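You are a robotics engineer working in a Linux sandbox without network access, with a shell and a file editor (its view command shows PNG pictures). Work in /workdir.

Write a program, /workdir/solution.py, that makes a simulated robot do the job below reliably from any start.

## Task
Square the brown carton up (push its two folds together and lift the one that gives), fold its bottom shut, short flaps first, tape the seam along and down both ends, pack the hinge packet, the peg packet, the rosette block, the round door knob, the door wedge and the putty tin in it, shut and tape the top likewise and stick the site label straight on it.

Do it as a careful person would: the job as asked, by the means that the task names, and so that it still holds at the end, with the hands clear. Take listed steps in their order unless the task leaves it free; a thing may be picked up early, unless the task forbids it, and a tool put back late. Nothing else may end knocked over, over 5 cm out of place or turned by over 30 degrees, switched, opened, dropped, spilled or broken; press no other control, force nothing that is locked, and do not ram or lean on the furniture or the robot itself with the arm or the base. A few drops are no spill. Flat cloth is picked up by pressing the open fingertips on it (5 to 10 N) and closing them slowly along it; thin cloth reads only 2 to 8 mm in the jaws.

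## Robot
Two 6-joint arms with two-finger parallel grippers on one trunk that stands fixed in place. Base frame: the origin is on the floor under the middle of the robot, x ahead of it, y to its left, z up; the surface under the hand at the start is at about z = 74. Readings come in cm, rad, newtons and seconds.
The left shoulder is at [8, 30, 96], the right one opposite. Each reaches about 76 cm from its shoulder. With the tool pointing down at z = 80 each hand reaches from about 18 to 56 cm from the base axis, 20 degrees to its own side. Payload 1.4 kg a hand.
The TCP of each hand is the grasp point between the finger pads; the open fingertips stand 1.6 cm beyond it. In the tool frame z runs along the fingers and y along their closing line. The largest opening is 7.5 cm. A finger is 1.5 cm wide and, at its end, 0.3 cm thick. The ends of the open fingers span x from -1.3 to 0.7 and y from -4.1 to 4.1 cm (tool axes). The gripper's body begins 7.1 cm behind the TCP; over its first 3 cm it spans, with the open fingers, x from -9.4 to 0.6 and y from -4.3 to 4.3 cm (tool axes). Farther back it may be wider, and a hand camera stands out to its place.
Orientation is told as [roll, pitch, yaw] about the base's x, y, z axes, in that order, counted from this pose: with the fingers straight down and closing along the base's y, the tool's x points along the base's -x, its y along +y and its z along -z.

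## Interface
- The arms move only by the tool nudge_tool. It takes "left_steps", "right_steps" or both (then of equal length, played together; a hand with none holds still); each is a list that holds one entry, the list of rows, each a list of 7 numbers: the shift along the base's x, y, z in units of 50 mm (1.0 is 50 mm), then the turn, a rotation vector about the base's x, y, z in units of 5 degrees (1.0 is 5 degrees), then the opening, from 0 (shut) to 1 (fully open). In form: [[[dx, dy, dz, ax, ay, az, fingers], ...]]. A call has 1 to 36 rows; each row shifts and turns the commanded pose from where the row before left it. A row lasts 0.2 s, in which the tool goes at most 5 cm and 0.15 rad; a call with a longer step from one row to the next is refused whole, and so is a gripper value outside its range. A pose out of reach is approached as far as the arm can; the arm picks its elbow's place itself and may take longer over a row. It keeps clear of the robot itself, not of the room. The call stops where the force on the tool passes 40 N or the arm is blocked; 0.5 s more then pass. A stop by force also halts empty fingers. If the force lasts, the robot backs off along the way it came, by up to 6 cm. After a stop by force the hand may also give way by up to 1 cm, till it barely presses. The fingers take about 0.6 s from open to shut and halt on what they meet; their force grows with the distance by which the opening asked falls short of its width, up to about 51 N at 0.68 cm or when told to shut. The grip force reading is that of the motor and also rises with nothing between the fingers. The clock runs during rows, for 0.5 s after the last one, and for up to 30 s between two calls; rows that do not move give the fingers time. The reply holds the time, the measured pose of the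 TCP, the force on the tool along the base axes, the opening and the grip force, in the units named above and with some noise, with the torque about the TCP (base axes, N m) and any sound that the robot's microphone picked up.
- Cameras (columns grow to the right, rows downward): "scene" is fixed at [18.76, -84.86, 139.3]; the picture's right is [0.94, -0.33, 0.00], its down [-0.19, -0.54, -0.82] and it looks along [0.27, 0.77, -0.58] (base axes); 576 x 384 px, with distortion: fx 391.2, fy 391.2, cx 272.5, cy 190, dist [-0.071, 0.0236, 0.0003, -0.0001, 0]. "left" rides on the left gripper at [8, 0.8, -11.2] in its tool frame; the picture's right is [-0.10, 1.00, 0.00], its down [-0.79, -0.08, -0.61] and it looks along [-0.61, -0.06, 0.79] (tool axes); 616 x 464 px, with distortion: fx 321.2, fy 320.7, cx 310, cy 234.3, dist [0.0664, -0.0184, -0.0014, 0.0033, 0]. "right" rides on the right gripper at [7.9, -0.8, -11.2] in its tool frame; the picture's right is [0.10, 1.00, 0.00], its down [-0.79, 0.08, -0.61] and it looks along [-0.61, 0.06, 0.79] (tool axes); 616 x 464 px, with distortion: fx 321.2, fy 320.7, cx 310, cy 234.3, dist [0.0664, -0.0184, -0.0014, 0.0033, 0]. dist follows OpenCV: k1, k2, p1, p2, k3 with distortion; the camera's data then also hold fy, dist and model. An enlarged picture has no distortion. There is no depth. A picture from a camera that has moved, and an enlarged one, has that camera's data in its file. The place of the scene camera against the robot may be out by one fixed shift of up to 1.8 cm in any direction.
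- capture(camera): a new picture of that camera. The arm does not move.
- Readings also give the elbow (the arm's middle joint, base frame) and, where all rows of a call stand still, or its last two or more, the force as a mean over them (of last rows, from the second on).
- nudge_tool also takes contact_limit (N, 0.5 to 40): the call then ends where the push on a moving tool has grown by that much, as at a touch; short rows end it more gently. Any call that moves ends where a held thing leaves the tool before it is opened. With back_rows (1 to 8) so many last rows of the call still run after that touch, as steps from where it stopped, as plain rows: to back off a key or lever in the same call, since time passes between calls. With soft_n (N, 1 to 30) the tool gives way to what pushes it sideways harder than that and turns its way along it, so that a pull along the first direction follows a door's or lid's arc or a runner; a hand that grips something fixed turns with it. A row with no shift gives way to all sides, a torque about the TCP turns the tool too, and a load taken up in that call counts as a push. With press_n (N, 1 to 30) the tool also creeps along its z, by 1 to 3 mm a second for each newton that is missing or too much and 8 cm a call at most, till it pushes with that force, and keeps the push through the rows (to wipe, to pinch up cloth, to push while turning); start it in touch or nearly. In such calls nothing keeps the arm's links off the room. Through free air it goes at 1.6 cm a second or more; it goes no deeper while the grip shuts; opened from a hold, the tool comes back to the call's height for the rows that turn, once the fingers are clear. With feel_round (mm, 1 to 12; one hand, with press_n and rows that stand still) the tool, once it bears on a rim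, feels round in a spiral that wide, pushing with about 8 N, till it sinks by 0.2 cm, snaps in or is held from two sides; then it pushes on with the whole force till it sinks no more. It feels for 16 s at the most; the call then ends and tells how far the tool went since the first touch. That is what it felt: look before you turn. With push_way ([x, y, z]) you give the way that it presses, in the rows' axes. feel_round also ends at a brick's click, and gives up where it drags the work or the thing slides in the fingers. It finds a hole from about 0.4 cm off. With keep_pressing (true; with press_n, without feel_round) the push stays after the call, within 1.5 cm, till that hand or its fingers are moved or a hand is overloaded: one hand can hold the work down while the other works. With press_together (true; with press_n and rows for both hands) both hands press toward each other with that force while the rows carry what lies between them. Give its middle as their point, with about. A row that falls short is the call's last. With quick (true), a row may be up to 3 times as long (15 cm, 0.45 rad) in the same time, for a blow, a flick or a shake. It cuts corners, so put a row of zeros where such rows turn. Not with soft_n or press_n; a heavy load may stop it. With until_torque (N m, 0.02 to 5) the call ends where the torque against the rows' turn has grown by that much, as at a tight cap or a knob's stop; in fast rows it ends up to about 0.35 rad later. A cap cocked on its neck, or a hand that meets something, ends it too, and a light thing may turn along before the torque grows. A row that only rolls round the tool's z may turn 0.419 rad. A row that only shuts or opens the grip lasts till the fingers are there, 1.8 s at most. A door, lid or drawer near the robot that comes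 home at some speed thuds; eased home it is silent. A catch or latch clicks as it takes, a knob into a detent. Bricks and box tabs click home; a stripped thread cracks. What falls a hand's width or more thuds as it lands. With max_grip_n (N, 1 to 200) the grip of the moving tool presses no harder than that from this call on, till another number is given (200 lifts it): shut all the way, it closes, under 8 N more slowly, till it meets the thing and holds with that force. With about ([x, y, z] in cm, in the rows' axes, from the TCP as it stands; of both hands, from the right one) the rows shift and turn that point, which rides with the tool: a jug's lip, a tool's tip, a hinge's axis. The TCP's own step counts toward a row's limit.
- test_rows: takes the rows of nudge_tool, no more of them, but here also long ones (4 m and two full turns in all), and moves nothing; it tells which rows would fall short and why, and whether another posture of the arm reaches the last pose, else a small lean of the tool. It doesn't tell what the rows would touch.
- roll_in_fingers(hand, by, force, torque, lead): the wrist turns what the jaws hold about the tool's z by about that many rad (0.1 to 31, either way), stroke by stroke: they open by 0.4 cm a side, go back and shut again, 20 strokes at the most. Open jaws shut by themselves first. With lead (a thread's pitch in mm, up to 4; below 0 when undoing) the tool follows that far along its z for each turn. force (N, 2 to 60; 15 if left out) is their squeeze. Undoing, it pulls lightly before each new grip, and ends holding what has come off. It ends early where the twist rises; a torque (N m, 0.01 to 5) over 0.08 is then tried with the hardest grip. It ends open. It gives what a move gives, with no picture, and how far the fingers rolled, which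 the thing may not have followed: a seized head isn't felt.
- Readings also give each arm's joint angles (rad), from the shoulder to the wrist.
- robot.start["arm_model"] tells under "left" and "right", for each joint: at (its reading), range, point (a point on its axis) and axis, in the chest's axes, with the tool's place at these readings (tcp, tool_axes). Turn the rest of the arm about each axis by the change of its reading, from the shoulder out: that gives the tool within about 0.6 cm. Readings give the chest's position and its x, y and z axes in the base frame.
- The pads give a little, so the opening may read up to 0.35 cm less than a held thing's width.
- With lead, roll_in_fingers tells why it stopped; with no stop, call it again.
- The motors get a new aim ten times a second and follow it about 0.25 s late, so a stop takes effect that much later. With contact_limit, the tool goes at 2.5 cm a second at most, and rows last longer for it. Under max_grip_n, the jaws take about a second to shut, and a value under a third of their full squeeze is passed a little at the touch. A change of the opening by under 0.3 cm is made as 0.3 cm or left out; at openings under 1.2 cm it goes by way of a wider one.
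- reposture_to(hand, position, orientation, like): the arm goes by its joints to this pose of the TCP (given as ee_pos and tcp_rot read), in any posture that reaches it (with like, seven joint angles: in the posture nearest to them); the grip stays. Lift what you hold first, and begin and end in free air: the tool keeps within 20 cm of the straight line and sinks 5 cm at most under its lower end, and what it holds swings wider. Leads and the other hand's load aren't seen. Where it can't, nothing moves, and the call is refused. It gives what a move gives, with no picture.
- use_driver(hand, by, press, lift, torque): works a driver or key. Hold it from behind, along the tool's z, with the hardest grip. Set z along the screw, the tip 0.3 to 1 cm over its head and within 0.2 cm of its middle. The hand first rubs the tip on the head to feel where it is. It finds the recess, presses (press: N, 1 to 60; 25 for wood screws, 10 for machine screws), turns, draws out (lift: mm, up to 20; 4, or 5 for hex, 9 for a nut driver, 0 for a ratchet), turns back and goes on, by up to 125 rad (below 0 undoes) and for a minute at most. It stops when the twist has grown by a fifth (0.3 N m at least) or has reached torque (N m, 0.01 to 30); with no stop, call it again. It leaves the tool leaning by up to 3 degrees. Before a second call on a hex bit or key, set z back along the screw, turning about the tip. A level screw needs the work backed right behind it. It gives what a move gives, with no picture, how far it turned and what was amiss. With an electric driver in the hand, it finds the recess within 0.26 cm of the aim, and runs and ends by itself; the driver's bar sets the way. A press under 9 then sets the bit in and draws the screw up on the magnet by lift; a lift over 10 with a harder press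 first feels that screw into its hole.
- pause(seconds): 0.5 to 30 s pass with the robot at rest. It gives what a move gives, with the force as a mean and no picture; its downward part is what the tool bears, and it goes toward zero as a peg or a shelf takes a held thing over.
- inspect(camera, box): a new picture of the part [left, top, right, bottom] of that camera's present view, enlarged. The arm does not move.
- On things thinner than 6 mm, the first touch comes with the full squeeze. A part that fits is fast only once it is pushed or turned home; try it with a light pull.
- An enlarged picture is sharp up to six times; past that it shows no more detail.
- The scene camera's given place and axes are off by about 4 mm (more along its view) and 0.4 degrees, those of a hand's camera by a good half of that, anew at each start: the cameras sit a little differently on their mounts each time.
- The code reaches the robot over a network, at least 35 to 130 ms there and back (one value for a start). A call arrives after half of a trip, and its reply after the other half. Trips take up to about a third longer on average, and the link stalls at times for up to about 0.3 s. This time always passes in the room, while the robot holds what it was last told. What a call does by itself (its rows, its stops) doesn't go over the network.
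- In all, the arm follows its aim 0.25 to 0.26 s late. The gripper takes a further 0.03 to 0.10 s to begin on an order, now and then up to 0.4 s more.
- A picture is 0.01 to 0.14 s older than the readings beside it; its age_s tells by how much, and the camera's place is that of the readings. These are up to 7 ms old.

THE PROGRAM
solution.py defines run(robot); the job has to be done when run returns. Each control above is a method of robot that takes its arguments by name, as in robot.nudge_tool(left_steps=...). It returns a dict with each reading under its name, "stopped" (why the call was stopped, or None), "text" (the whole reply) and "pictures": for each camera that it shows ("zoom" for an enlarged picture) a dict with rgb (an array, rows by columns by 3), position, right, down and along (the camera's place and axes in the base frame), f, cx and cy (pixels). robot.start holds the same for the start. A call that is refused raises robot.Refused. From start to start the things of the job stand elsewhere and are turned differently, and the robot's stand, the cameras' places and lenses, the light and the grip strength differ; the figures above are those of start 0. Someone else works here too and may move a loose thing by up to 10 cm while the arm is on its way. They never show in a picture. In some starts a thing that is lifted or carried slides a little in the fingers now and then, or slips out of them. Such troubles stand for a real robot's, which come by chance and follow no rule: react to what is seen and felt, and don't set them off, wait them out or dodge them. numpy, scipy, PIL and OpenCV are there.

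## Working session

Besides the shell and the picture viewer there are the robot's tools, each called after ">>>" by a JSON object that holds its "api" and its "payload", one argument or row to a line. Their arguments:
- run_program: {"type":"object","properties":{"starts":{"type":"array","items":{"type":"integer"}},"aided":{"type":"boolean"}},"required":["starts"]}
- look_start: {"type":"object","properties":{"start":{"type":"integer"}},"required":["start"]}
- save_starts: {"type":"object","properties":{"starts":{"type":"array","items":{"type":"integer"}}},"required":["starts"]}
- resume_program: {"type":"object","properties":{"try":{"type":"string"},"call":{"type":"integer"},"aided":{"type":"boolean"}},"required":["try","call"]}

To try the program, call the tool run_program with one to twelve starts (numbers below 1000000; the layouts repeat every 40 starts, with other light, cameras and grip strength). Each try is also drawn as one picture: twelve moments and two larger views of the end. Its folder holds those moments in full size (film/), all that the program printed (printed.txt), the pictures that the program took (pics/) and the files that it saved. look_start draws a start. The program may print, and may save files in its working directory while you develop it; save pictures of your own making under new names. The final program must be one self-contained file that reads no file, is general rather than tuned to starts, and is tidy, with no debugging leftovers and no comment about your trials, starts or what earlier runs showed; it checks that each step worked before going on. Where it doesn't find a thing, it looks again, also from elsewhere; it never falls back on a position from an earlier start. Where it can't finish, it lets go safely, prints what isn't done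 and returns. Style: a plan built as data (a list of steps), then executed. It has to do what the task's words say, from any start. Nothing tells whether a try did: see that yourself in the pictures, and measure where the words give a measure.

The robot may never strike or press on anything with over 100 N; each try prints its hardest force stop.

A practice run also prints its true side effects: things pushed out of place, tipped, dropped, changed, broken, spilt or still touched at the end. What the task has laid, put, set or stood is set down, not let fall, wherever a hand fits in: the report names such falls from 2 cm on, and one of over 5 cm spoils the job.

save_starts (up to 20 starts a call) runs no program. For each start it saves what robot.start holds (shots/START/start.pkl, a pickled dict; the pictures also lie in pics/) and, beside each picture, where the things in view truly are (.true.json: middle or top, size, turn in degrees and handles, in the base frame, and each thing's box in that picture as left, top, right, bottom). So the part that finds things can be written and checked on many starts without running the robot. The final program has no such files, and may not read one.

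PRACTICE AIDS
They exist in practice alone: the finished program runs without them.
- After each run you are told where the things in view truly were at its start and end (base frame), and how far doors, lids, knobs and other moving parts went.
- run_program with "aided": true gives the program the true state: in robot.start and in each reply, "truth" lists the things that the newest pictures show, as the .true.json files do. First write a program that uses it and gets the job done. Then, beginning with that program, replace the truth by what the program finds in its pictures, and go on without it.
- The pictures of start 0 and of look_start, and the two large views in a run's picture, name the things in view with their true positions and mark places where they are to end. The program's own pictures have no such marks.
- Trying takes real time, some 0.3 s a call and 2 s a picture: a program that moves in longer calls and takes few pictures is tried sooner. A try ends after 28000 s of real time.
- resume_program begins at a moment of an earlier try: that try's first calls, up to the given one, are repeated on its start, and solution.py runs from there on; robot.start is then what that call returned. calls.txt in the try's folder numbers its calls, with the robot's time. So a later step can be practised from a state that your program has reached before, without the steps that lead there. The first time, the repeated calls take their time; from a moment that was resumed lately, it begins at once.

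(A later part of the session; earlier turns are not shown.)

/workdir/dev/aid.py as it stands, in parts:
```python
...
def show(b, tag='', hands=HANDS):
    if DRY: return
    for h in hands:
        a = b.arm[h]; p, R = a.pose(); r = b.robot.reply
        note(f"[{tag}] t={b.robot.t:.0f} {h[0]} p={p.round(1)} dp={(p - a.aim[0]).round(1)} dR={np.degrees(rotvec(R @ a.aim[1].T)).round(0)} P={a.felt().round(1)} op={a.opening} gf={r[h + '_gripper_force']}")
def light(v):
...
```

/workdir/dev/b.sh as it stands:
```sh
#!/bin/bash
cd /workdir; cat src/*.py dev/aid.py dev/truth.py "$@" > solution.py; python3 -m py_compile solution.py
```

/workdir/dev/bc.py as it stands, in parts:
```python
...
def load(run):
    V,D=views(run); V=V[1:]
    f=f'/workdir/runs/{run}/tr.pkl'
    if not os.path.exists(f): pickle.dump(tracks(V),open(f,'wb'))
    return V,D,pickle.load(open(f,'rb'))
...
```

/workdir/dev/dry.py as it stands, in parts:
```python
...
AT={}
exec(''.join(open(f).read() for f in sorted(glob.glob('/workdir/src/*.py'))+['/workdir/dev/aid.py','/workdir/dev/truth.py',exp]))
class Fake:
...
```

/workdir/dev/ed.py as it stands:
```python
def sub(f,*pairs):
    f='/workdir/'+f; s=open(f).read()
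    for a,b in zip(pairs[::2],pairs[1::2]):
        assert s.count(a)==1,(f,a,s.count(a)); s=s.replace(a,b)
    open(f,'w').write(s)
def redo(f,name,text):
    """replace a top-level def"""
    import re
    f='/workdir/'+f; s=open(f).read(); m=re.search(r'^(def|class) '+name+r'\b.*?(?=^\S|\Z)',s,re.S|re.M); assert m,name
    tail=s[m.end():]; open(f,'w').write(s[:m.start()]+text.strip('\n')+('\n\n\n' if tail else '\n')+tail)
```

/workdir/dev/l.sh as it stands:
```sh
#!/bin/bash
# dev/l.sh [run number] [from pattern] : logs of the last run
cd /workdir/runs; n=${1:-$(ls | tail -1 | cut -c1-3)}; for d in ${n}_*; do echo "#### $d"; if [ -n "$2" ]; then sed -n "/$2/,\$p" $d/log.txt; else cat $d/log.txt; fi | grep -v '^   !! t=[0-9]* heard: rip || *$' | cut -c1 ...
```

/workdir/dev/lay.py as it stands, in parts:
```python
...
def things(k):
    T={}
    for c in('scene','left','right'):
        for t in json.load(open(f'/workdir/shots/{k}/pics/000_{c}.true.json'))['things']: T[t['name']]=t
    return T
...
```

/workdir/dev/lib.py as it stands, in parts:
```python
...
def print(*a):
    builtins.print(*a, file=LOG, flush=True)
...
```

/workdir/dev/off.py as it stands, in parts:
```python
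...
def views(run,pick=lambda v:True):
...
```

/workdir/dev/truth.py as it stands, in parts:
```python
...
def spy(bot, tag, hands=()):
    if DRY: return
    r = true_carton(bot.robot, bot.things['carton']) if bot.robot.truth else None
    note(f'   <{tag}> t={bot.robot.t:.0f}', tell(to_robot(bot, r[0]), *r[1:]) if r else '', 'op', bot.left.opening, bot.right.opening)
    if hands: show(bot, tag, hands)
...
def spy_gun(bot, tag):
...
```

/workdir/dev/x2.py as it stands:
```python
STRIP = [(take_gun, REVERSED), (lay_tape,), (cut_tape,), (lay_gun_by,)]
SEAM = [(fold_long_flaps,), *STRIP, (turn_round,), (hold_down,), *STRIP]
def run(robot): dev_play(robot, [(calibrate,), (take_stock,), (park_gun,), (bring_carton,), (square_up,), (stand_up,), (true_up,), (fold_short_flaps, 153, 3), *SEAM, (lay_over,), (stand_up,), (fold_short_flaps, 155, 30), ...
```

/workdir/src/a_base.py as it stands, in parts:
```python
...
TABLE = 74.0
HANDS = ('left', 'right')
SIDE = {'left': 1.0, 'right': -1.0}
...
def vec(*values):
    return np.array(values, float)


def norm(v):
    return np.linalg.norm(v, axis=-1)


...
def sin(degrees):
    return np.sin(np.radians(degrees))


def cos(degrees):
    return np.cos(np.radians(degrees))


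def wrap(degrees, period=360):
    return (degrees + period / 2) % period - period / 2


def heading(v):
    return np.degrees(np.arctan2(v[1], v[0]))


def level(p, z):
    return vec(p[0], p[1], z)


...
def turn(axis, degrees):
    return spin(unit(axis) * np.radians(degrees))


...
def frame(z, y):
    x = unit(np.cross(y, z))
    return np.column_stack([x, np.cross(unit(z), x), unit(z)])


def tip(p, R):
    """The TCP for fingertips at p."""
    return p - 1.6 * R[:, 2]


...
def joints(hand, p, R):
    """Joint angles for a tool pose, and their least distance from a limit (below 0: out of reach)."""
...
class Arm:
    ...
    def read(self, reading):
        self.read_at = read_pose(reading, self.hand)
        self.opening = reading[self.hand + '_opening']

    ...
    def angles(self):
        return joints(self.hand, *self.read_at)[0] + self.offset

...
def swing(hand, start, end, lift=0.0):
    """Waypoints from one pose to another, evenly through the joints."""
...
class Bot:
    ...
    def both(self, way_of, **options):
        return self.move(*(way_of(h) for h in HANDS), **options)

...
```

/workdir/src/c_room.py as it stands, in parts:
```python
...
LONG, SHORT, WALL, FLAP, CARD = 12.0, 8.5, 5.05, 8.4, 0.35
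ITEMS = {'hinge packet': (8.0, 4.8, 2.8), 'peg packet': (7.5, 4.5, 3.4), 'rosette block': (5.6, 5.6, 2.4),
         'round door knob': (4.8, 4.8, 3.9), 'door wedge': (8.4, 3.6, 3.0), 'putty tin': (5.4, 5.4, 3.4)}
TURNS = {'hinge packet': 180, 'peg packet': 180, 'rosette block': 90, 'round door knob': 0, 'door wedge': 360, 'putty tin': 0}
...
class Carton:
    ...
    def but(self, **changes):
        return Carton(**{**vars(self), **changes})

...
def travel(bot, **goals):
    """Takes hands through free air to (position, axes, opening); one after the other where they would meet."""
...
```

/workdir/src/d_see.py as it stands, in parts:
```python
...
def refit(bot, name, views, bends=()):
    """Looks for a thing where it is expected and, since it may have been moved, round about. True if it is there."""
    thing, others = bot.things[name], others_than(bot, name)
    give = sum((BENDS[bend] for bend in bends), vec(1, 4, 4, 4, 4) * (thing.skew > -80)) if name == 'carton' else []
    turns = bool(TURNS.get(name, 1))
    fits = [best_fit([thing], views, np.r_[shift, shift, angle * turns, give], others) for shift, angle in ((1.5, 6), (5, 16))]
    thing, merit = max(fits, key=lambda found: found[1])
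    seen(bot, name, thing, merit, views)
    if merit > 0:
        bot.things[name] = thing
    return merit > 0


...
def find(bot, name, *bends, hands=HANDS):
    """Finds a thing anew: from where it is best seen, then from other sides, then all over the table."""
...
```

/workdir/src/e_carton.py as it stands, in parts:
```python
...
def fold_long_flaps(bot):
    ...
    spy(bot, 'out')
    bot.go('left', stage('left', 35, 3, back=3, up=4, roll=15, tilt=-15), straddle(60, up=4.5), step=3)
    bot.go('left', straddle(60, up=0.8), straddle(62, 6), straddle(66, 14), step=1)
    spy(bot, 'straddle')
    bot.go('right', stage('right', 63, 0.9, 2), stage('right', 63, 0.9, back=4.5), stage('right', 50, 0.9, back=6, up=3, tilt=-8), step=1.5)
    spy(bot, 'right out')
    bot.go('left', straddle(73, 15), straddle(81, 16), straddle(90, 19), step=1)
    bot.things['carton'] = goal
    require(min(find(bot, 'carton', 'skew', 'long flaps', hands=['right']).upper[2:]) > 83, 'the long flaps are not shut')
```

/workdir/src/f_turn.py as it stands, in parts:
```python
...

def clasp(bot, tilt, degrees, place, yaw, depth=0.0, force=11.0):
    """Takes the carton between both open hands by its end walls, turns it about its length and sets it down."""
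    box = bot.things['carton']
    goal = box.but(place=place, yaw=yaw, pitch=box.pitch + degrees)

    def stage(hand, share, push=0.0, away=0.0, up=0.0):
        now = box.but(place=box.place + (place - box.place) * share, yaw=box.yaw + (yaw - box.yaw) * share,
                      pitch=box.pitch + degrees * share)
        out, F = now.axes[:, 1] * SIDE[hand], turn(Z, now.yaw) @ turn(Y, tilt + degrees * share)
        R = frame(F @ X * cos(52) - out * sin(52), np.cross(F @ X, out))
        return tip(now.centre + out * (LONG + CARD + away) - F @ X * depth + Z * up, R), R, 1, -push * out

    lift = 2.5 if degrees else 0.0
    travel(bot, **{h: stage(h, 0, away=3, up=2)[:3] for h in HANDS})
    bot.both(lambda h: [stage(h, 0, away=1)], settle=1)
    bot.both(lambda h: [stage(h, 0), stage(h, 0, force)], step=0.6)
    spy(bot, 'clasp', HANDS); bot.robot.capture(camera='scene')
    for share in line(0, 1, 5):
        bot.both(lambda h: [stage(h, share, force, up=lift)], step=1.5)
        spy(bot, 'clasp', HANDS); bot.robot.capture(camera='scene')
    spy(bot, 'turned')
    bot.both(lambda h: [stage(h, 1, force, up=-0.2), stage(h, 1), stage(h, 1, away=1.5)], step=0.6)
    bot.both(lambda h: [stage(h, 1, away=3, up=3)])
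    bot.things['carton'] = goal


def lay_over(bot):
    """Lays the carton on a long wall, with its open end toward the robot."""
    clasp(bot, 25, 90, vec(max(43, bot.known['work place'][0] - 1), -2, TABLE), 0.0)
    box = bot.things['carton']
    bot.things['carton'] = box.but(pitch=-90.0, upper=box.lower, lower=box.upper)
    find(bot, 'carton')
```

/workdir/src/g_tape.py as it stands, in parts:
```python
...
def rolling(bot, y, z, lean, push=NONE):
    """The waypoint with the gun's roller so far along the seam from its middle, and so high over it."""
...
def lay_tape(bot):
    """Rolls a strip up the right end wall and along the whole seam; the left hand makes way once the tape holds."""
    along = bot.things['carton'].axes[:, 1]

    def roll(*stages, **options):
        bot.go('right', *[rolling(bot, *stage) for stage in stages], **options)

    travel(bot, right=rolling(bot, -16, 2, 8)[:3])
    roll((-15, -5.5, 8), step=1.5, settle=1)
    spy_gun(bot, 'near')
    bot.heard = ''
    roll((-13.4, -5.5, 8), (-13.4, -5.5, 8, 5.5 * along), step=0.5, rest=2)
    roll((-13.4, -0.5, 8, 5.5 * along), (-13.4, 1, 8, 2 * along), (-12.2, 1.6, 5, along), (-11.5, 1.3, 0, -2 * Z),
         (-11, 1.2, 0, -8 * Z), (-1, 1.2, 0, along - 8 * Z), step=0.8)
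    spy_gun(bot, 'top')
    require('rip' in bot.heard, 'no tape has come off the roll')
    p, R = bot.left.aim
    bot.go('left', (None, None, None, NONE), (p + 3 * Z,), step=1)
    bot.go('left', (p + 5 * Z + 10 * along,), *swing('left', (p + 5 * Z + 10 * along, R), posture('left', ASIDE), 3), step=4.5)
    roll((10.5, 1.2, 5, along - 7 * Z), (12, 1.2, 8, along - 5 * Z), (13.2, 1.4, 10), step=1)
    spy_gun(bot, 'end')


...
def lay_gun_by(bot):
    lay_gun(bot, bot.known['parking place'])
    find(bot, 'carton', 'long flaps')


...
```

View /workdir/tmp/m.png

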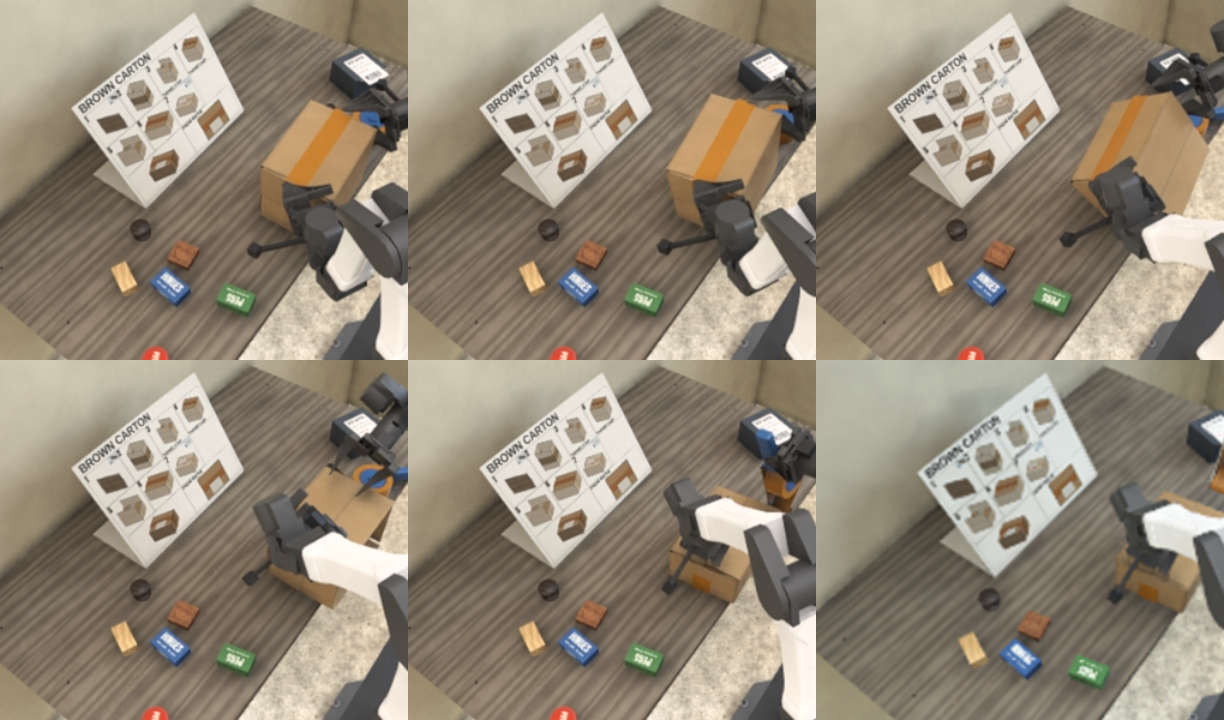

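```bash
cd /workdir && cat > tmp/e.py <<'E'
import sys,re; sys.path.insert(0,'/workdir/dev')
from ed import *
sub('src/f_turn.py',"frame(F @ X * cos(52) - out * sin(52)","frame(F @ X * cos(64) - out * sin(64)","force=11.0","force=9.0","lift = 2.5 if","lift = 2.0 if",
"; bot.robot.capture(camera='scene')\n    for","\n    for","; bot.robot.capture(camera='scene')","",
"upper=box.lower, lower=box.upper)","skew=-box.skew, upper=box.lower, lower=[90] * 4)")
sub('src/d_see.py',"vec(1, 4, 4, 4, 4) * (thing.skew > -80))","np.r_[0, 4 * (thing.upper < 80)] * (thing.skew > -80))")
sub('src/g_tape.py',"    find(bot, 'carton', 'long flaps')\n","    bot.things['carton'] = bot.things['carton'].but(upper=[90] * 4)\n    find(bot, 'carton')\n",
"    roll((-13.4, -0.5, 8, 5.5 * along), (","    show(bot, 'touch', ['right'])\n    roll((-13.4, -0.5, 8, 5.5 * along), step=0.8)\n    show(bot, 'up', ['right']); spy_gun(bot, 'up')\n    roll((")
sub('src/e_carton.py',"hands=['right']).upper[2:]) > 83, 'the long flaps are not shut')","hands=['right']).upper[2:]) > 75, 'the long flaps are not shut')\n    bot.things['carton'] = bot.things['carton'].but(upper=[90] * 4)")
sub('dev/aid.py',"op={a.opening} gf={r[h + '_gripper_force']}\")","op={a.opening} q={np.degrees(a.angles()).round().astype(int)} lag={np.degrees(joints(h, *a.sent)[0] + a.offset - a.angles()).round().astype(int)}\")")
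E
python3 tmp/e.py; python3 dev/dry.py dev/x2.py 0 1 7 2>&1 | cut -c1-200; dev/b.sh dev/x2.py
```

```text
  0 stand_up: margin 0.02 l [29.  5. 91.] q=[ 56.   7. 174. -78.  94. -73.] Ltravel:15<stand_up
  1 fold_long_flaps: margin 0.01 l [42.  9. 96.] q=[  8.  47.  70.  87.  11. -63.] Lfold_long_flaps:32
  7 bring_carton: arms -0.4 Ltravel:15<approach | platform -0.5 l [23. 10. 81.] Ltravel:15<approach
  7 stand_up: margin -0.07 l [29. 19. 91.] q=[  5. -47. 179. -12.  45. -86.] Ltravel:15<stand_up
  7 fold_long_flaps: margin -0.06 l [36. 12. 96.] q=[  5.  37.  90.  91.  13. -77.] Lfold_long_flaps:32
  7 lay_over: feeder -2.1 r [ 43. -16.  83.] Lclasp:21
t 728
```

>>> {"api": "resume_program", "payload": {
  "try": "077_start1",
  "call": 218,
  "aided": true
}}

```text
start 1: the program ran to its end; ended at 546 s after 19 calls; force stops 0; side effects: none; picture: runs/079_start1/film.png
truly, at the start (base frame, cm): brown carton middle [51.4, 7.5, 74.2], turned -82.0 degrees; hinge packet middle [55.8, 35.1, 75.4], turned 174.0 degrees; brown carton inside top [47.0, 6.9, 82.8], turned -82.0 degrees; peg packet middle [41.8, 29.2, 75.7], turned 12.0 degrees; rosette block middle [58.8, 25.9, 75.2], turned -161.0 degrees; round door knob middle [71.4, 27.9, 75.9], turned -109.0 degrees; door wedge middle [66.3, 39.3, 75.5], turned -24.0 degrees; putty tin middle [47.2, 49.9, 75.7], turned 116.0 degrees; site label middle [51.7, -48.6, 81.5], turned -111.0 degrees; brown carton front bottom flap middle [42.1, 6.2, 74.2], turned to 0.0 degrees (shut 90.0, open 0.0); brown carton back bottom flap middle [44.5, -10.6, 75.2], turned to 0.0 degrees (shut 90.0, open 0.0); brown carton left bottom flap middle [42.0, 9.8, 74.9], turned to 0.0 degrees (shut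 90.0, open 0.0); brown carton right bottom flap middle [45.4, -14.0, 74.5], turned to -0.0 degrees (shut 90.0, open 0.0); brown carton back wall middle [53.8, -9.3, 75.2], turned to 178.0 degrees (shut 90.0, open 0.0); brown carton left wall middle [50.9, 11.0, 74.9], turned to 2.0 degrees (shut 90.0, open 0.0); brown carton front top flap middle [60.7, 8.8, 74.2], turned to 0.0 degrees (shut 90.0, open 0.0)
truly, at the end (base frame, cm): brown carton middle [51.5, -2.9, 87.6], turned 90.0 degrees; hinge packet middle [55.8, 35.1, 75.4], turned 174.0 degrees; brown carton inside top [42.7, -2.9, 91.9], turned 90.0 degrees; peg packet middle [41.8, 29.2, 75.7], turned 12.0 degrees; rosette block middle [58.8, 27.0, 75.2], turned -170.0 degrees; round door knob middle [71.4, 27.9, 75.9], turned -109.0 degrees; door wedge middle [66.3, 39.3, 75.5], turned -24.0 degrees; putty tin middle [47.2, 49.9, 75.7], turned 116.0 degrees; site label middle [51.7, -48.6, 81.5], turned -111.0 degrees; brown carton back bottom flap middle [38.4, -2.2, 92.4], turned to 90.2 degrees (shut 90.0, open 0.0); brown carton right bottom flap middle [42.6, 5.4, 91.7], turned to 94.9 degrees (shut 90.0, open 0.0); brown carton back wall middle [34.2, -2.2, 87.2], turned to 92.2 degrees (shut 90.0, open 0.0); brown carton front bottom flap middle [47.1, -2.9, 92.6], turned to 90.4 degrees (shut 90.0, open 0.0); brown carton right wall middle [42.9, 9.7, 87.4], turned to 87.8 degrees (shut 90.0, open 0.0); brown carton left bottom flap middle [42.9, -10.4, 91.7], turned to 95.0 degrees (shut 90.0, open 0.0); brown carton back top flap middle [34.3, -2.2, 77.9], turned to -1.3 degrees (shut 90.0, open 0.0)
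truly, parts that move: brown carton front bottom flap turns from 90 (shut) to 0 (open) degrees: 0 at the start, 0 to 90.4 on the way, 90.4 at the end; brown carton back bottom flap turns from 90 (shut) to 0 (open) degrees: 0 at the start, 0 to 90.3 on the way, 90.2 at the end; brown carton left bottom flap turns from 90 (shut) to 0 (open) degrees: 0 at the start, 0 to 95.4 on the way, 95 at the end; brown carton right bottom flap turns from 90 (shut) to 0 (open) degrees: -0 at the start, -0 to 95.5 on the way, 94.9 at the end; brown carton back wall turns from 90 (shut) to 0 (open) degrees: 178 at the start, 92.2 to 178 on the way, 92.2 at the end; brown carton left wall turns from 90 (shut) to 0 (open) degrees: 2 at the start, 2 to 87.8 on the way, 87.8 at the end; brown carton front top flap turns from 90 (shut) to 0 (open) degrees: 0 at the start, 0 to 0 on the way, 0 at the end; brown carton right wall turns from 90 (shut) to 0 (open) degrees: 87.8 at the start, 87.8 to 87.8 on the way, 87.8 at the end
```

```bash
cd /workdir; W=175 dev/l.sh | grep -v "seen gun\|<48>\|<near> t=[0-9]* xy\|<trap>\|<out>\|<pinch>\|<straddle>\|<cut>" | head -70
```

```text
#### 079_start1
resumed /workdir/runs/077_start1/index.pkl 508.9 0.71 lay_gun_by
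   <clasp> t=518 xy=[43.4 -4.8] yaw=6 skew=-2 up=[96 95 90 78] lo=[ 0 -1  0  0] op 7.45 7.49
[clasp] t=518 l p=[42.4  9.  88.9] dp=[ 0.4 -0.   0.9] dR=[-1. -1.  1.] P=[-0.5 -7.9  0.4] op=7.45 q=[ 18  27 154 -79  46 -77] lag=[ 3  1 -1 -2 -5  1]
[clasp] t=518 r p=[ 43.4 -18.7  88.5] dp=[ 0.2 -0.1  0.4] dR=[-0. -1. -1.] P=[ 2.  11.1 -0.8] op=7.49 q=[ -4  23 150 -54  21 -97] lag=[ 3  1  0  0 -5  1]
   <clasp> t=519 xy=[43.6 -4.7] yaw=8 skew=-2 up=[96 95 90 78] lo=[ 0 -1  0  0] DZ=2.1 TILT=2 op 7.45 7.49
[clasp] t=519 l p=[42.4  8.9 90.8] dp=[ 0.3 -0.1  0.7] dR=[-1. -1.  1.] P=[-1.2 -7.1  1. ] op=7.45 q=[ 19  21 154 -72  46 -77] lag=[ 2 -1 -1 -1 -5  1]
[clasp] t=519 r p=[ 44.  -18.7  91.4] dp=[ 0.8 -0.1  1.3] dR=[-0. -4. -1.] P=[-0.   9.6 -1.5] op=7.49 q=[ -4  17 149 -49  21 -97] lag=[ 3 -1 -1  3 -5  1]
   <clasp> t=521 xy=[44.6 -4.2] yaw=6 skew=-2 up=[95 95 90 78] lo=[ 0 -1  0  0] DZ=2.0 TILT=22 op 7.45 7.49
[clasp] t=521 l p=[42.7  9.5 93.1] dp=[ 0.4 -0.2  0.6] dR=[-0. -2.  1.] P=[-2.1 -5.8  1.8] op=7.45 q=[ 15   6 142 -30  40 -70] lag=[ 1 -1 -2  0 -7  2]
[clasp] t=521 r p=[ 44.3 -18.1  93.7] dp=[ 1.2 -0.2  1.2] dR=[-1. -5. -1.] P=[-0.5 10.  -2. ] op=7.49 q=[ -2   7 134  -3  24 -96] lag=[ 3 -1 -2  4 -5  2]
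   <clasp> t=522 xy=[40.2 -3.6] yaw=5 skew=-2 up=[95 95 91 90] lo=[0 1 0 0] DZ=-0.4 TILT=2 op 7.45 7.49
[clasp] t=522 l p=[43.7 10.3 93.1] dp=[ 1.1 -0.1  0.5] dR=[ 0. -4.  1.] P=[-2.5 -6.1  1.7] op=7.45 q=[ 12  11 125   1  34 -67] lag=[ 2  1 -2  1 -7  1]
[clasp] t=522 r p=[ 44.7 -17.3  93.2] dp=[ 1.5 -0.2  0.6] dR=[-1. -5. -0.] P=[-1.8  9.2 -1. ] op=7.49 q=[ -1  14 116  27  26 -93] lag=[ 3  1 -2  4 -5  2]
   <clasp> t=524 xy=[39.8 -2.7] yaw=3 skew=-2 up=[95 95 91 90] lo=[0 1 0 0] DZ=-0.4 TILT=2 op 7.45 7.49
[clasp] t=524 l p=[44.1 11.2 89.9] dp=[ 1.1  0.1 -0.1] dR=[ 1. -4.  1.] P=[-1.6 -7.3  1.8] op=7.45 q=[  9  25 106  29  29 -69] lag=[ 2  1 -1  1 -8  0]
[clasp] t=524 r p=[ 44.4 -16.5  90.2] dp=[ 1.1 -0.   0.1] dR=[-1. -4. -0.] P=[-1.6  8.4  0.3] op=7.49 q=[  1  28  99  49  27 -88] lag=[ 3  2 -2  3 -5  1]
   <clasp> t=525 xy=[39.7 -2.1] yaw=2 skew=-2 up=[95 95 91 90] lo=[0 1 0 0] DZ=-0.4 TILT=2 op 7.45 7.49
[clasp] t=525 l p=[44.2 11.8 84.9] dp=[ 0.9 -0.  -0.5] dR=[ 1. -3. -0.] P=[-1.  -7.2  2.1] op=7.45 q=[  7  46  84  56  26 -73] lag=[ 2  1 -1  2 -8 -1]
[clasp] t=525 r p=[ 44.1 -15.9  85. ] dp=[ 0.8 -0.1 -0.5] dR=[-1. -4.  0.] P=[-0.8  8.7  0.9] op=7.49 q=[  2  48  81  68  27 -86] lag=[ 3  2 -2  2 -7  2]
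   <turned> t=525 xy=[39.7 -2.1] yaw=2 skew=-2 up=[95 95 91 90] lo=[0 1 0 0] DZ=-0.4 TILT=2 op 7.45 7.49
   seen xy=[44.7 -1.6] yaw=3 skew=3 up=[-2  0  3 -3] m=0.18[  0.47   0.76 179.71] | err [4.9 0.4] 1 sk 5 fl [-97 -95 -87 -93] lo [90 90 90 90] DZ=4.5 TILT=88
== 19 lay_over t=532.3 call=230 cpu=2
   <at> t=542 xy=[42.6 -1.6] yaw=-0 skew=-2 up=[95 95 90 90] lo=[90 90 -1 90] DZ=4.3 TILT=89 op 5.24 7.49
   <lifted> t=544 xy=[42.9 -1.8] yaw=1 skew=-2 up=[95 95 90 90] lo=[90 90 -1 90] DZ=4.3 TILT=89 op 3.34 7.49
FAILED in 20 stand_up t=546 Trouble('a flap is not in the fingers')  | require:28 < pinch:1269 < stand_up:1296
[fail] t=546 l p=[35.4  2.4 97.6] dp=[0.3 0.  1.1] dR=[-2. -1.  1.] P=[-2.2  1.5  0.9] op=0.0 q=[ 50  -3 157 -53  92 -73] lag=[ 0  0  0  0  0 -1]
[fail] t=546 r p=[ 29.8 -22.  107.1] dp=[ 0.7 -0.1  0.5] dR=[ 0. -4. -2.] P=[-0.   0.5 -0.1] op=7.49 q=[ 11 -20 103  68  70 -38] lag=[1 1 0 0 1 1]
```

```bash
cd /workdir && cat > tmp/e.py <<'E'
import sys,re; sys.path.insert(0,'/workdir/dev')
from ed import *
s=open('src/f_turn.py').read(); s=s[:s.index('def clasp')]+'''def lay_over(bot):
    """Lays the carton on its far wall. Two fingertips nip it by the near edges of its end walls and lift it,
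    so that it swings round between them till its open end faces the robot."""
    box = bot.things['carton']
    goal = box.but(place=vec(max(43, bot.known['work place'][0] - 1), -1, TABLE), yaw=0.0, pitch=90.0)
    nip = vec(-6.8, 0, -1.3)
    start, end = (at.centre + at.axes @ nip for at in (box, goal))

    def stage(hand, share, height, push=0.0, away=0.0):
        F = turn(Z, box.yaw * (1 - share))
        out, ahead = F @ Y * SIDE[hand], F @ turn(Y, 35 + 35 * share) @ X
        R = frame(ahead * cos(40) - out * sin(40), SIDE[hand] * (ahead * sin(40) + out * cos(40)))
        return tip(level(start + (end - start) * share, height) + out * (LONG + CARD + 0.25 + away), R), R, 0, -push * out

    travel(bot, **{h: stage(h, 0, start[2] + 2, away=3)[:3] for h in HANDS})
    bot.both(lambda h: [stage(h, 0, start[2], away=0.8)], settle=2)
    bot.both(lambda h: [stage(h, 0, start[2]), stage(h, 0, start[2], 7.5)], step=0.6)
    spy(bot, 'nip', HANDS)
    bot.both(lambda h: [stage(h, 0.5, TABLE + 18, 7.5)], step=1)
    spy(bot, 'half', HANDS)
    bot.both(lambda h: [stage(h, 1, TABLE + 21, 7.5)], step=0.5, rest=6)
    spy(bot, 'hang', HANDS)
    bot.both(lambda h: [stage(h, 1, end[2] - 0.5, 7.5), stage(h, 1, end[2] - 0.5), stage(h, 1, end[2], away=1.5)], step=0.6)
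    bot.both(lambda h: [stage(h, 1, end[2] + 4, away=3)])
    bot.things['carton'] = goal.but(pitch=-90.0, skew=-box.skew, upper=box.lower, lower=[90] * 4)
    find(bot, 'carton')
'''
open('src/f_turn.py','w').write(s)
E
python3 tmp/e.py; python3 dev/dry.py dev/x2.py 0 1 5 7 2>&1 | cut -c1-200; dev/b.sh dev/x2.py
```

```text
  0 stand_up: margin 0.02 l [29.  5. 91.] q=[ 56.   7. 174. -78.  94. -73.] Ltravel:15<stand_up
  1 fold_long_flaps: margin 0.01 l [42.  9. 96.] q=[  8.  47.  70.  87.  11. -63.] Lfold_long_flaps:32
  5 stand_up: margin -0.03 l [32. 17. 91.] q=[ 13. -30. 176. -30.  52. -81.] Ltravel:15<stand_up
  7 bring_carton: arms -0.4 Ltravel:15<approach | platform -0.5 l [23. 10. 81.] Ltravel:15<approach
  7 stand_up: margin -0.07 l [29. 19. 91.] q=[  5. -47. 179. -12.  45. -86.] Ltravel:15<stand_up
  7 fold_long_flaps: margin -0.06 l [36. 12. 96.] q=[  5.  37.  90.  91.  13. -77.] Lfold_long_flaps:32
t 729
```

>>> {"api": "resume_program", "payload": {
  "try": "077_start1",
  "call": 218,
  "aided": true
}}

```text
start 1: the program ran to its end; ended at 890 s after 156 calls; force stops 0; side effects: none; picture: runs/080_start1/film.png
truly, at the start (base frame, cm): brown carton middle [51.4, 7.5, 74.2], turned -82.0 degrees; hinge packet middle [55.8, 35.1, 75.4], turned 174.0 degrees; brown carton inside top [47.0, 6.9, 82.8], turned -82.0 degrees; peg packet middle [41.8, 29.2, 75.7], turned 12.0 degrees; rosette block middle [58.8, 25.9, 75.2], turned -161.0 degrees; round door knob middle [71.4, 27.9, 75.9], turned -109.0 degrees; door wedge middle [66.3, 39.3, 75.5], turned -24.0 degrees; putty tin middle [47.2, 49.9, 75.7], turned 116.0 degrees; site label middle [51.7, -48.6, 81.5], turned -111.0 degrees; brown carton front bottom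 flap middle [42.1, 6.2, 74.2], turned to 0.0 degrees (shut 90.0, open 0.0); brown carton back bottom flap middle [44.5, -10.6, 75.2], turned to 0.0 degrees (shut 90.0, open 0.0); brown carton left bottom flap middle [42.0, 9.8, 74.9], turned to 0.0 degrees (shut 90.0, open 0.0); brown carton right bottom flap middle [45.4, -14.0, 74.5], turned to -0.0 degrees (shut 90.0, open 0.0); brown carton back wall middle [53.8, -9.3, 75.2], turned to 178.0 degrees (shut 90.0, open 0.0); brown carton left wall middle [50.9, 11.0, 74.9], turned to 2.0 degrees (shut 90.0, open 0.0); brown carton front top flap middle [60.7, 8.8, 74.2], turned to 0.0 degrees (shut 90.0, open 0.0)
truly, at the end (base frame, cm): brown carton middle [52.5, -5.0, 79.2], turned -89.0 degrees; hinge packet middle [55.8, 35.1, 75.4], turned 174.0 degrees; peg packet middle [41.8, 29.2, 75.7], turned 12.0 degrees; rosette block middle [58.8, 27.0, 75.2], turned -170.0 degrees; round door knob middle [71.4, 27.9, 75.9], turned -109.0 degrees; door wedge middle [66.3, 39.3, 75.5], turned -24.0 degrees; putty tin middle [47.2, 49.9, 75.7], turned 116.0 degrees; site label middle [51.7, -48.6, 81.5], turned -111.0 degrees; brown carton right top flap middle [43.8, -13.4, 83.0], turned to 102.3 degrees (shut 90.0, open 0.0); brown carton right wall middle [44.0, -17.6, 79.2], turned to 87.7 degrees (shut 90.0, open 0.0); blue tape gun middle [54.2, -29.9, 76.9], turned 1.0 degrees; brown carton left top flap middle [43.8, 2.5, 83.1], turned to 101.5 degrees (shut 90.0, open 0.0); brown carton front top flap middle [48.2, -5.1, 84.3], turned to 90.4 degrees (shut 90.0, open 0.0); brown carton left wall middle [43.6, 6.7, 79.2], turned to 87.7 degrees (shut 90.0, open 0.0); brown carton back top flap middle [39.5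, -5.9, 84.3], turned to 90.6 degrees (shut 90.0, open 0.0); label feeder middle [54.2, -49.6, 77.7], turned -111.0 degrees
truly, parts that move: brown carton front bottom flap turns from 90 (shut) to 0 (open) degrees: 0 at the start, 0 to 90.4 on the way, 90 at the end; brown carton back bottom flap turns from 90 (shut) to 0 (open) degrees: 0 at the start, 0 to 90.3 on the way, 90 at the end; brown carton left bottom flap turns from 90 (shut) to 0 (open) degrees: 0 at the start, 0 to 95.4 on the way, 91.6 at the end; brown carton right bottom flap turns from 90 (shut) to 0 (open) degrees: -0 at the start, -0 to 95.5 on the way, 91 at the end; brown carton back wall turns from 90 (shut) to 0 (open) degrees: 178 at the start, 92.1 to 178 on the way, 92.3 at the end; brown carton left wall turns from 90 (shut) to 0 (open) degrees: 2 at the start, 2 to 87.9 on the way, 87.7 at the end; brown carton front top flap turns from 90 (shut) to 0 (open) degrees: 0 at the start, -1.1 to 90.6 on the way, 90.4 at the end; brown carton right wall turns from 90 (shut) to 0 (open) degrees: 87.8 at the start, 87.7 to 87.9 on the way, 87.7 at the end
```

```bash
cd /workdir; W=175 dev/l.sh | grep -v "seen gun\|<48>\|<near> t=[0-9]* xy\|<trap>\|<out>\|<pinch>\|<straddle>\|<cut>" | head -70
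```

```text
#### 080_start1
resumed /workdir/runs/077_start1/index.pkl 508.9 0.71 lay_gun_by
   <nip> t=518 xy=[43.2 -4.8] yaw=5 skew=-2 up=[96 95 91 78] lo=[ 0 -1  0  0] op 0.0 0.0
[nip] t=518 l p=[35.2  8.  87.6] dp=[ 0.3 -0.5  0.5] dR=[-1. -1. -0.] P=[-1.4 -4.7  2.2] op=0.0 q=[ 29   2 158 -45  77  18] lag=[ 2  1 -2 -4 -4  2]
[nip] t=518 r p=[ 36.4 -18.5  87.5] dp=[0.3 0.2 0.3] dR=[ 0. -1.  0.] P=[ 0.7  7.7 -0.3] op=0.0 q=[  1  -1 158 -32  49  -1] lag=[ 2  1  1 -1 -4  2]
   <half> t=521 xy=[45.9 -3.1] yaw=2 skew=-2 up=[95 95 91 78] lo=[ 0 -1  0  0] DZ=2.3 TILT=26 op 0.0 0.0
[half] t=521 l p=[39.2 10.3 93.2] dp=[ 1.2 -0.3  0.2] dR=[-0. -3.  1.] P=[-2.9 -4.4  2.5] op=0.0 q=[ 18  -1 133  -2  64  17] lag=[ 1  1 -2  0 -7  1]
[half] t=521 r p=[ 39.2 -16.3  93.6] dp=[0.5 0.3 0.6] dR=[ 1. -3.  1.] P=[ 1.   8.2 -1.6] op=0.0 q=[  5  -2 131   8  52   4] lag=[ 2  1 -2  1 -3  3]
   <hang> t=524 xy=[42.5 -1.1] yaw=-0 skew=-2 up=[94 95 90 78] lo=[ 0 -1  0  0] DZ=0.3 TILT=85 op 0.0 0.0
[hang] t=524 l p=[41.7 12.3 95.4] dp=[ 0.5 -0.3 -0.8] dR=[ 1. -1.  0.] P=[-0.2 -5.8  2.3] op=0.0 q=[ 12  13 105  33  56  13] lag=[ 1  1 -1 -1 -7  1]
[hang] t=524 r p=[ 41.6 -14.2  96.3] dp=[0.3 0.5 0.2] dR=[ 0. -1.  0.] P=[0.9 6.9 0.2] op=0.0 q=[  8  12 104  37  53   9] lag=[ 2  1 -2 -1 -4  2]
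   seen xy=[42.2 -1. ] yaw=0 skew=3 up=[ 2 -3 -1 -3] m=0.27[  0.55   0.89 196.94] | err [-0.   0.1] 0 sk 1 fl [ 2 -2  0 -3] lo [94 90 90 90]
== 19 lay_over t=532.7 call=228 cpu=2
   <at> t=543 xy=[42.2 -1.1] yaw=-0 skew=2 up=[ 0 -1  1  0] lo=[94 90 90 90] op 5.24 7.45
   <lifted> t=545 xy=[40.7 -0.2] yaw=6 skew=2 up=[ 0 -1  1 -1] lo=[93 90 90 90] DZ=1.1 TILT=18 op 3.38 7.45
   <down> t=552 xy=[43.7 -0.7] yaw=-0 skew=-2 up=[92 -3 90 -3] lo=[ 0 -1  5  1] DZ=-3.0 TILT=90 op 0.27 7.45
   seen xy=[43.1  0.6] yaw=3 skew=2 up=[ 3 -2  2  4] m=0.24[  0.56   0.85 189.27] | err [0.  0.1] 1 sk -0 fl [ 4 -1  1  4] lo [91 90 90 90]
== 20 stand_up t=560.4 call=240 cpu=2
   <over> t=601 xy=[43.   0.6] yaw=0 skew=2 up=[168 166   2   4] lo=[91 92 90 90] op 7.49 7.45
   seen xy=[43.2  0.4] yaw=1 skew=2 up=[109 104   2   3] m=0.16[  0.36   0.86 186.62] | err [ 0.1 -0.3] 0 sk -0 fl [6 3 2 3] lo [91 90 90 90]
== 21 fold_short_flaps t=607.4 call=247 cpu=2
   <right out> t=632 xy=[41.4 -4.9] yaw=-1 skew=2 up=[102 101  81  70] lo=[91 90 90 90] op 5.66 0.91
   seen xy=[41.3 -5. ] yaw=-1 skew=3 up=[90 90 91 91] m=0.30[ 0.48  0.96 64.86] | err [-0.1 -0.1] 0 sk 1 fl [-12 -11   0   4] lo [91 90 90 90]
== 22 fold_long_flaps t=636.8 call=262 cpu=1
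   <taken> t=665  centre err [-0.4  0.2 -0. ] rot [ 0. -0. -1.]
== 23 take_gun t=666.4 call=276 cpu=2
   <near> t=676  centre err [-0.6  0.1  0.2] rot [-0.  1. -1.] roller [  0.4 -14.8  -4.5] P [ 4.  1. -3.] xy=[41.4 -4.9] yaw=-1 skew=2 up=[102  90  90  88] lo=[91 90 90 90]
[touch] t=678 r p=[ 40.9 -24.3  99.9] dp=[-0.1  0.3  0.1] dR=[ 1. -1.  1.] P=[ 3.2  6.1 -1.6] op=2.17 q=[ 16 -21 166 -56 107   8] lag=[ 2  0 -3 -9 -4  7]
[up] t=680 r p=[ 40.8 -22.1 107.5] dp=[-0.2  2.6  2.7] dR=[ 8. -5.  5.] P=[ 1.7  1.8 -1.3] op=2.17 q=[ 18 -32 157 -40 104  14] lag=[ 0 -1 -3 -4 -2  1]
   <up> t=680  centre err [-0.6  0.1  0.1] rot [-0.  2.  0.] roller [ 1.2 -8.3  3.9] P [ 2.  2. -1.] xy=[41.4 -4.9] yaw=-1 skew=2 up=[102  90  90  88] lo=[91 90 90 90]
   !! t=686 heard: rip, rip, rip || 
   <top> t=686  centre err [-0.7  0.4  0. ] rot [-0.  2. -0.] roller [-0.3 -1.3  0.8] P [ 3.  1. -8.] xy=[41.4 -4.9] yaw=-1 skew=2 up=[102  90  91  90] lo=[91 90 90 90]
   !! t=698 heard: rip, rip || 
   <end> t=698  centre err [-0.8  0.2 -0. ] rot [-0.  1.  0.] roller [ 0.2 13.6  2. ] P [1. 0. 1.] xy=[41.4 -4.9] yaw=-1 skew=2 up=[102 103  91  90] lo=[91 90 90 90]
== 24 lay_tape t=698.2 call=285 cpu=0
   !! t=706 heard: snap || 
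== 25 cut_tape t=710.4 call=293 cpu=0
   <over> t=720  centre err [-0.7  0.3 -0.1] rot [-0.  1. -1.]
   <laid>  off [ 0.1 -0.3  0. ] yaw 0.14 tilt 0
   seen xy=[41.4 -4.7] yaw=-1 skew=3 up=[90 90 90 90] m=0.13[  0.47   0.67 145.19] | err [0.  0.2] 1 sk 1 fl [-12 -12  -1   0] lo [91 90 90 90]
== 26 lay_gun_by t=734.6 call=301 cpu=2
   <swivel> t=746 xy=[42.9 -4.6] yaw=-74 skew=2 up=[102 102  90  90] lo=[90 90 90 90] op 0.0 0.0
   seen xy=[43.1 -4.2] yaw=105 skew=3 up=[90 90 90 90] m=0.09[  0.31   0.71 212.23] | err [0.1 0.4] -1 sk 1 fl [-12 -12   0   0] lo [91 90 90 90]
   <swivel> t=759 xy=[43.9 -4.7] yaw=-178 skew=2 up=[102 102  90  90] lo=[91 90 90 90] op 0.0 0.0
   seen xy=[44.  -4.5] yaw=2 skew=3 up=[90 90 90 90] m=0.13[  0.42   0.69 148.68] | err [0.1 0.2] 0 sk 1 fl [-12 -12   0   0] lo [90 90 90 90]
== 27 turn_round t=762.7 call=315 cpu=3
== 28 hold_down t=769.3 call=319 cpu=0
   <taken> t=787  centre err [-0.5  0.4  0. ] rot [-0.  0.  0.]
== 29 take_gun t=788.6 call=329 cpu=1
   <near> t=798  centre err [-0.7 -0.1  0.2] rot [-0.  1. -0.] roller [  0.3 -14.4  -4.5] P [ 0. -0.  1.] xy=[43.9 -4.7] yaw=2 skew=2 up=[102 102  91  90] lo=[90 90 90 90]
[touch] t=800 r p=[ 44.6 -24.1  99.9] dp=[-0.2  0.   0.2] dR=[ 1. -1. -0.] P=[ 1.1  5.9 -0.1] op=2.17 q=[ 12 -10 160 -61 100   9] lag=[ 2  0 -3 -9 -6  9]
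[up] t=802 r p=[ 44.3 -20.9 106.9] dp=[-0.4  3.2  2.2] dR=[ 8. -4.  6.] P=[-3.  -1.7  2.7] op=2.17 q=[ 14 -21 152 -45  96  16] lag=[ 0 -1 -3 -5 -2  2]
   <up> t=802  centre err [-0.7  0.1  0.2] rot [-0.  1.  0.] roller [ 0.4 -7.5  3.5] P [-3. -2.  3.] xy=[43.9 -4.7] yaw=2 skew=2 up=[102 102  91  90] lo=[90 90 90 90]
   !! t=808 heard: rip, rip || 
   <top> t=808  centre err [-0.9  0.2  0.2] rot [-0.  2. -1.] roller [-0.3 -1.   0.8] P [ 2.  1. -8.] xy=[43.9 -4.7] yaw=2 skew=2 up=[102 102  91  90] lo=[90 90 90 90]
   !! t=821 heard: rip, rip || 
   <end> t=821  centre err [-1.   0.2  0. ] rot [-0.  2.  0.] roller [ 0.4 13.9  2.2] P [1. 0. 0.] xy=[43.9 -4.7] yaw=2 skew=2 up=[102 102  91  90] lo=[90 90 90 90]
== 30 lay_tape t=820.9 call=338 cpu=0
   !! t=829 heard: snap || 
== 31 cut_tape t=833.2 call=346 cpu=0
   <over> t=843  centre err [-0.8  0.2 -0.1] rot [-0.  1. -1.]
   <laid>  off [ 0.2 -0.6  0. ] yaw 0.14 tilt 0
   seen xy=[43.9 -4.8] yaw=2 skew=3 up=[90 90 90 90] m=0.12[  0.51   0.66 144.97] | err [ 0.  -0.1] 0 sk 1 fl [-12 -12  -1   0] lo [90 90 90 90]
== 32 lay_gun_by t=857.9 call=354 cpu=2
   <taken> t=874  centre err [-0.2  0.4  0. ] rot [ 0. -0.  0.]
   <over> t=882  centre err [-0.7  0.2 -0.1] rot [-0.  1. -0.]
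   <laid>  off [ 0.4 -0.1  0. ] yaw 2.4 tilt 0
== 33 return_gun t=889.5 call=373 cpu=2
```

```bash
cd /workdir
cat > tmp/e.py <<'E'
import sys,re; sys.path.insert(0,'/workdir/dev')
from ed import *
s=open('src/g_tape.py').read(); a=s.index("    travel(bot, right=rolling(bot, -16"); b=s.index("    spy_gun(bot, 'top')")
s=s[:a]+'''    travel(bot, right=rolling(bot, -16, 2, 8)[:3])
    roll((-15, -6, 8), step=1.5, settle=2)
    spy_gun(bot, 'near')
    bot.heard = ''
    roll((-13.4, -6, 8), (-13.4, -6, 8, 5.5 * along), step=0.5, rest=2)
    roll((-13.4, -2.6, 8, 5.5 * along), (-13.4, -1.4, 8, 2.5 * along), (-13.6, -0.4, 8), step=0.6)
    spy_gun(bot, 'up')
    roll((-13.4, 1.8, 5), (-11.2, 2, 0), step=0.8, settle=1)
    roll((-11.2, 1.2, 0), (-11.2, 1.2, 0, -8 * Z), step=0.4, rest=1)
    spy_gun(bot, 'land'); show(bot, 'land', ['right'])
    roll((-1, 1.2, 0, along - 8 * Z), step=0.8)
'''+s[b:]
open('src/g_tape.py','w').write(s)
E
python3 tmp/e.py; cat > dev/lays.py <<'E'
import sys; sys.path.insert(0,'/workdir/dev')
from off import *
def layout(k):
    T={}
    for c in('scene','left','right'):
        for t in json.load(open(f'/workdir/shots/{k}/pics/000_{c}.true.json'))['things']: T[t['name']]=t
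    for d in sorted(glob.glob(f'/workdir/runs/*_start{k}/views.pkl'))[:1]:
        for v in pickle.load(open(d,'rb'))['views'][:22]: T.update({n:t for n,t in v['truth'].items() if n not in T})
    return T
if __name__=='__main__':
  for k in range(20):
    T=layout(k); s=f'{k:2d}'
    for n in ITEMS:
        if n in T:
            p=vec(*T[n]['centre'])-vec(6,30,0); s+=f" {n[:3]} {norm(p[:2]):.0f}@{heading(p):.0f}"+(f"/{abs(wrap(T[n]['yaw']-heading(p),TURNS[n] if TURNS[n]<360 else 180)):.0f}" if TURNS[n] else '')
    l=T['site label']; p=vec(*l['centre'])-vec(6,-30,0); f=T.get('carton leaflet')
    print(s,f"| lab {norm(p[:2]):.0f}@{heading(p):.0f}/{l['yaw']+90-heading(p):.0f}", f"leaf {np.round(f['centre'][:2])} {f['yaw']:.0f}" if f else '')
E
python3 dev/lays.py
```

```text
 0 hin 29@-4/5 peg 29@22/43 ros 59@-17/6 rou 41@1 doo 54@-7/81 put 58@5 | lab 41@-29/29 
 1 hin 50@6/12 peg 36@-1/13 ros 53@-4/23 rou 65@-2 doo 61@9/33 put 46@26 | lab 49@-22/1 
 2 hin 47@8/82 peg 44@35/71 ros 39@24/14 rou 56@8 doo 55@27/11 put 68@16 | lab 46@-6/6 
 3 hin 29@6/55 peg 34@28/63 ros 62@-24/38 rou 43@13 doo 48@21/13 put 58@12 | lab 30@-28/13 leaf [79.  8.] -95
 4 hin 27@-6/4 peg 51@18/81 ros 41@21/17 rou 58@10 doo 28@27/69 put 58@-17 | lab 39@-23/23 
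 5 hin 53@31/1 peg 31@35/46 ros 44@45/17 rou 38@26 doo 48@20/38 put 62@10 | lab 35@-2/-1 
 6 hin 41@8/72 peg 63@20/42 ros 61@-14/44 rou 43@25 doo 51@1/17 put 54@12 | lab 45@-19/43 
 7 hin 46@14/9 peg 29@43/53 ros 51@1/13 rou 58@25 doo 39@55/89 put 34@24 | lab 31@0/0 
 8 hin 41@29/35 peg 62@13/16 ros 65@-9/16 rou 34@-3 doo 51@-7/2 put 47@7 | lab 46@-24/32 
 9 hin 36@17/45 peg 70@14/89 ros 52@24/2 rou 48@35 doo 60@8/18 put 64@24 | lab 57@-2/-5 Traceback (most recent call last):
  File "/workdir/dev/lays.py", line 16, in <module>
    l=T['site label']; p=vec(*l['centre'])-vec(6,-30,0); f=T.get('carton leaflet')
      ~^^^^^^^^^^^^^^
KeyError: 'site label'
```

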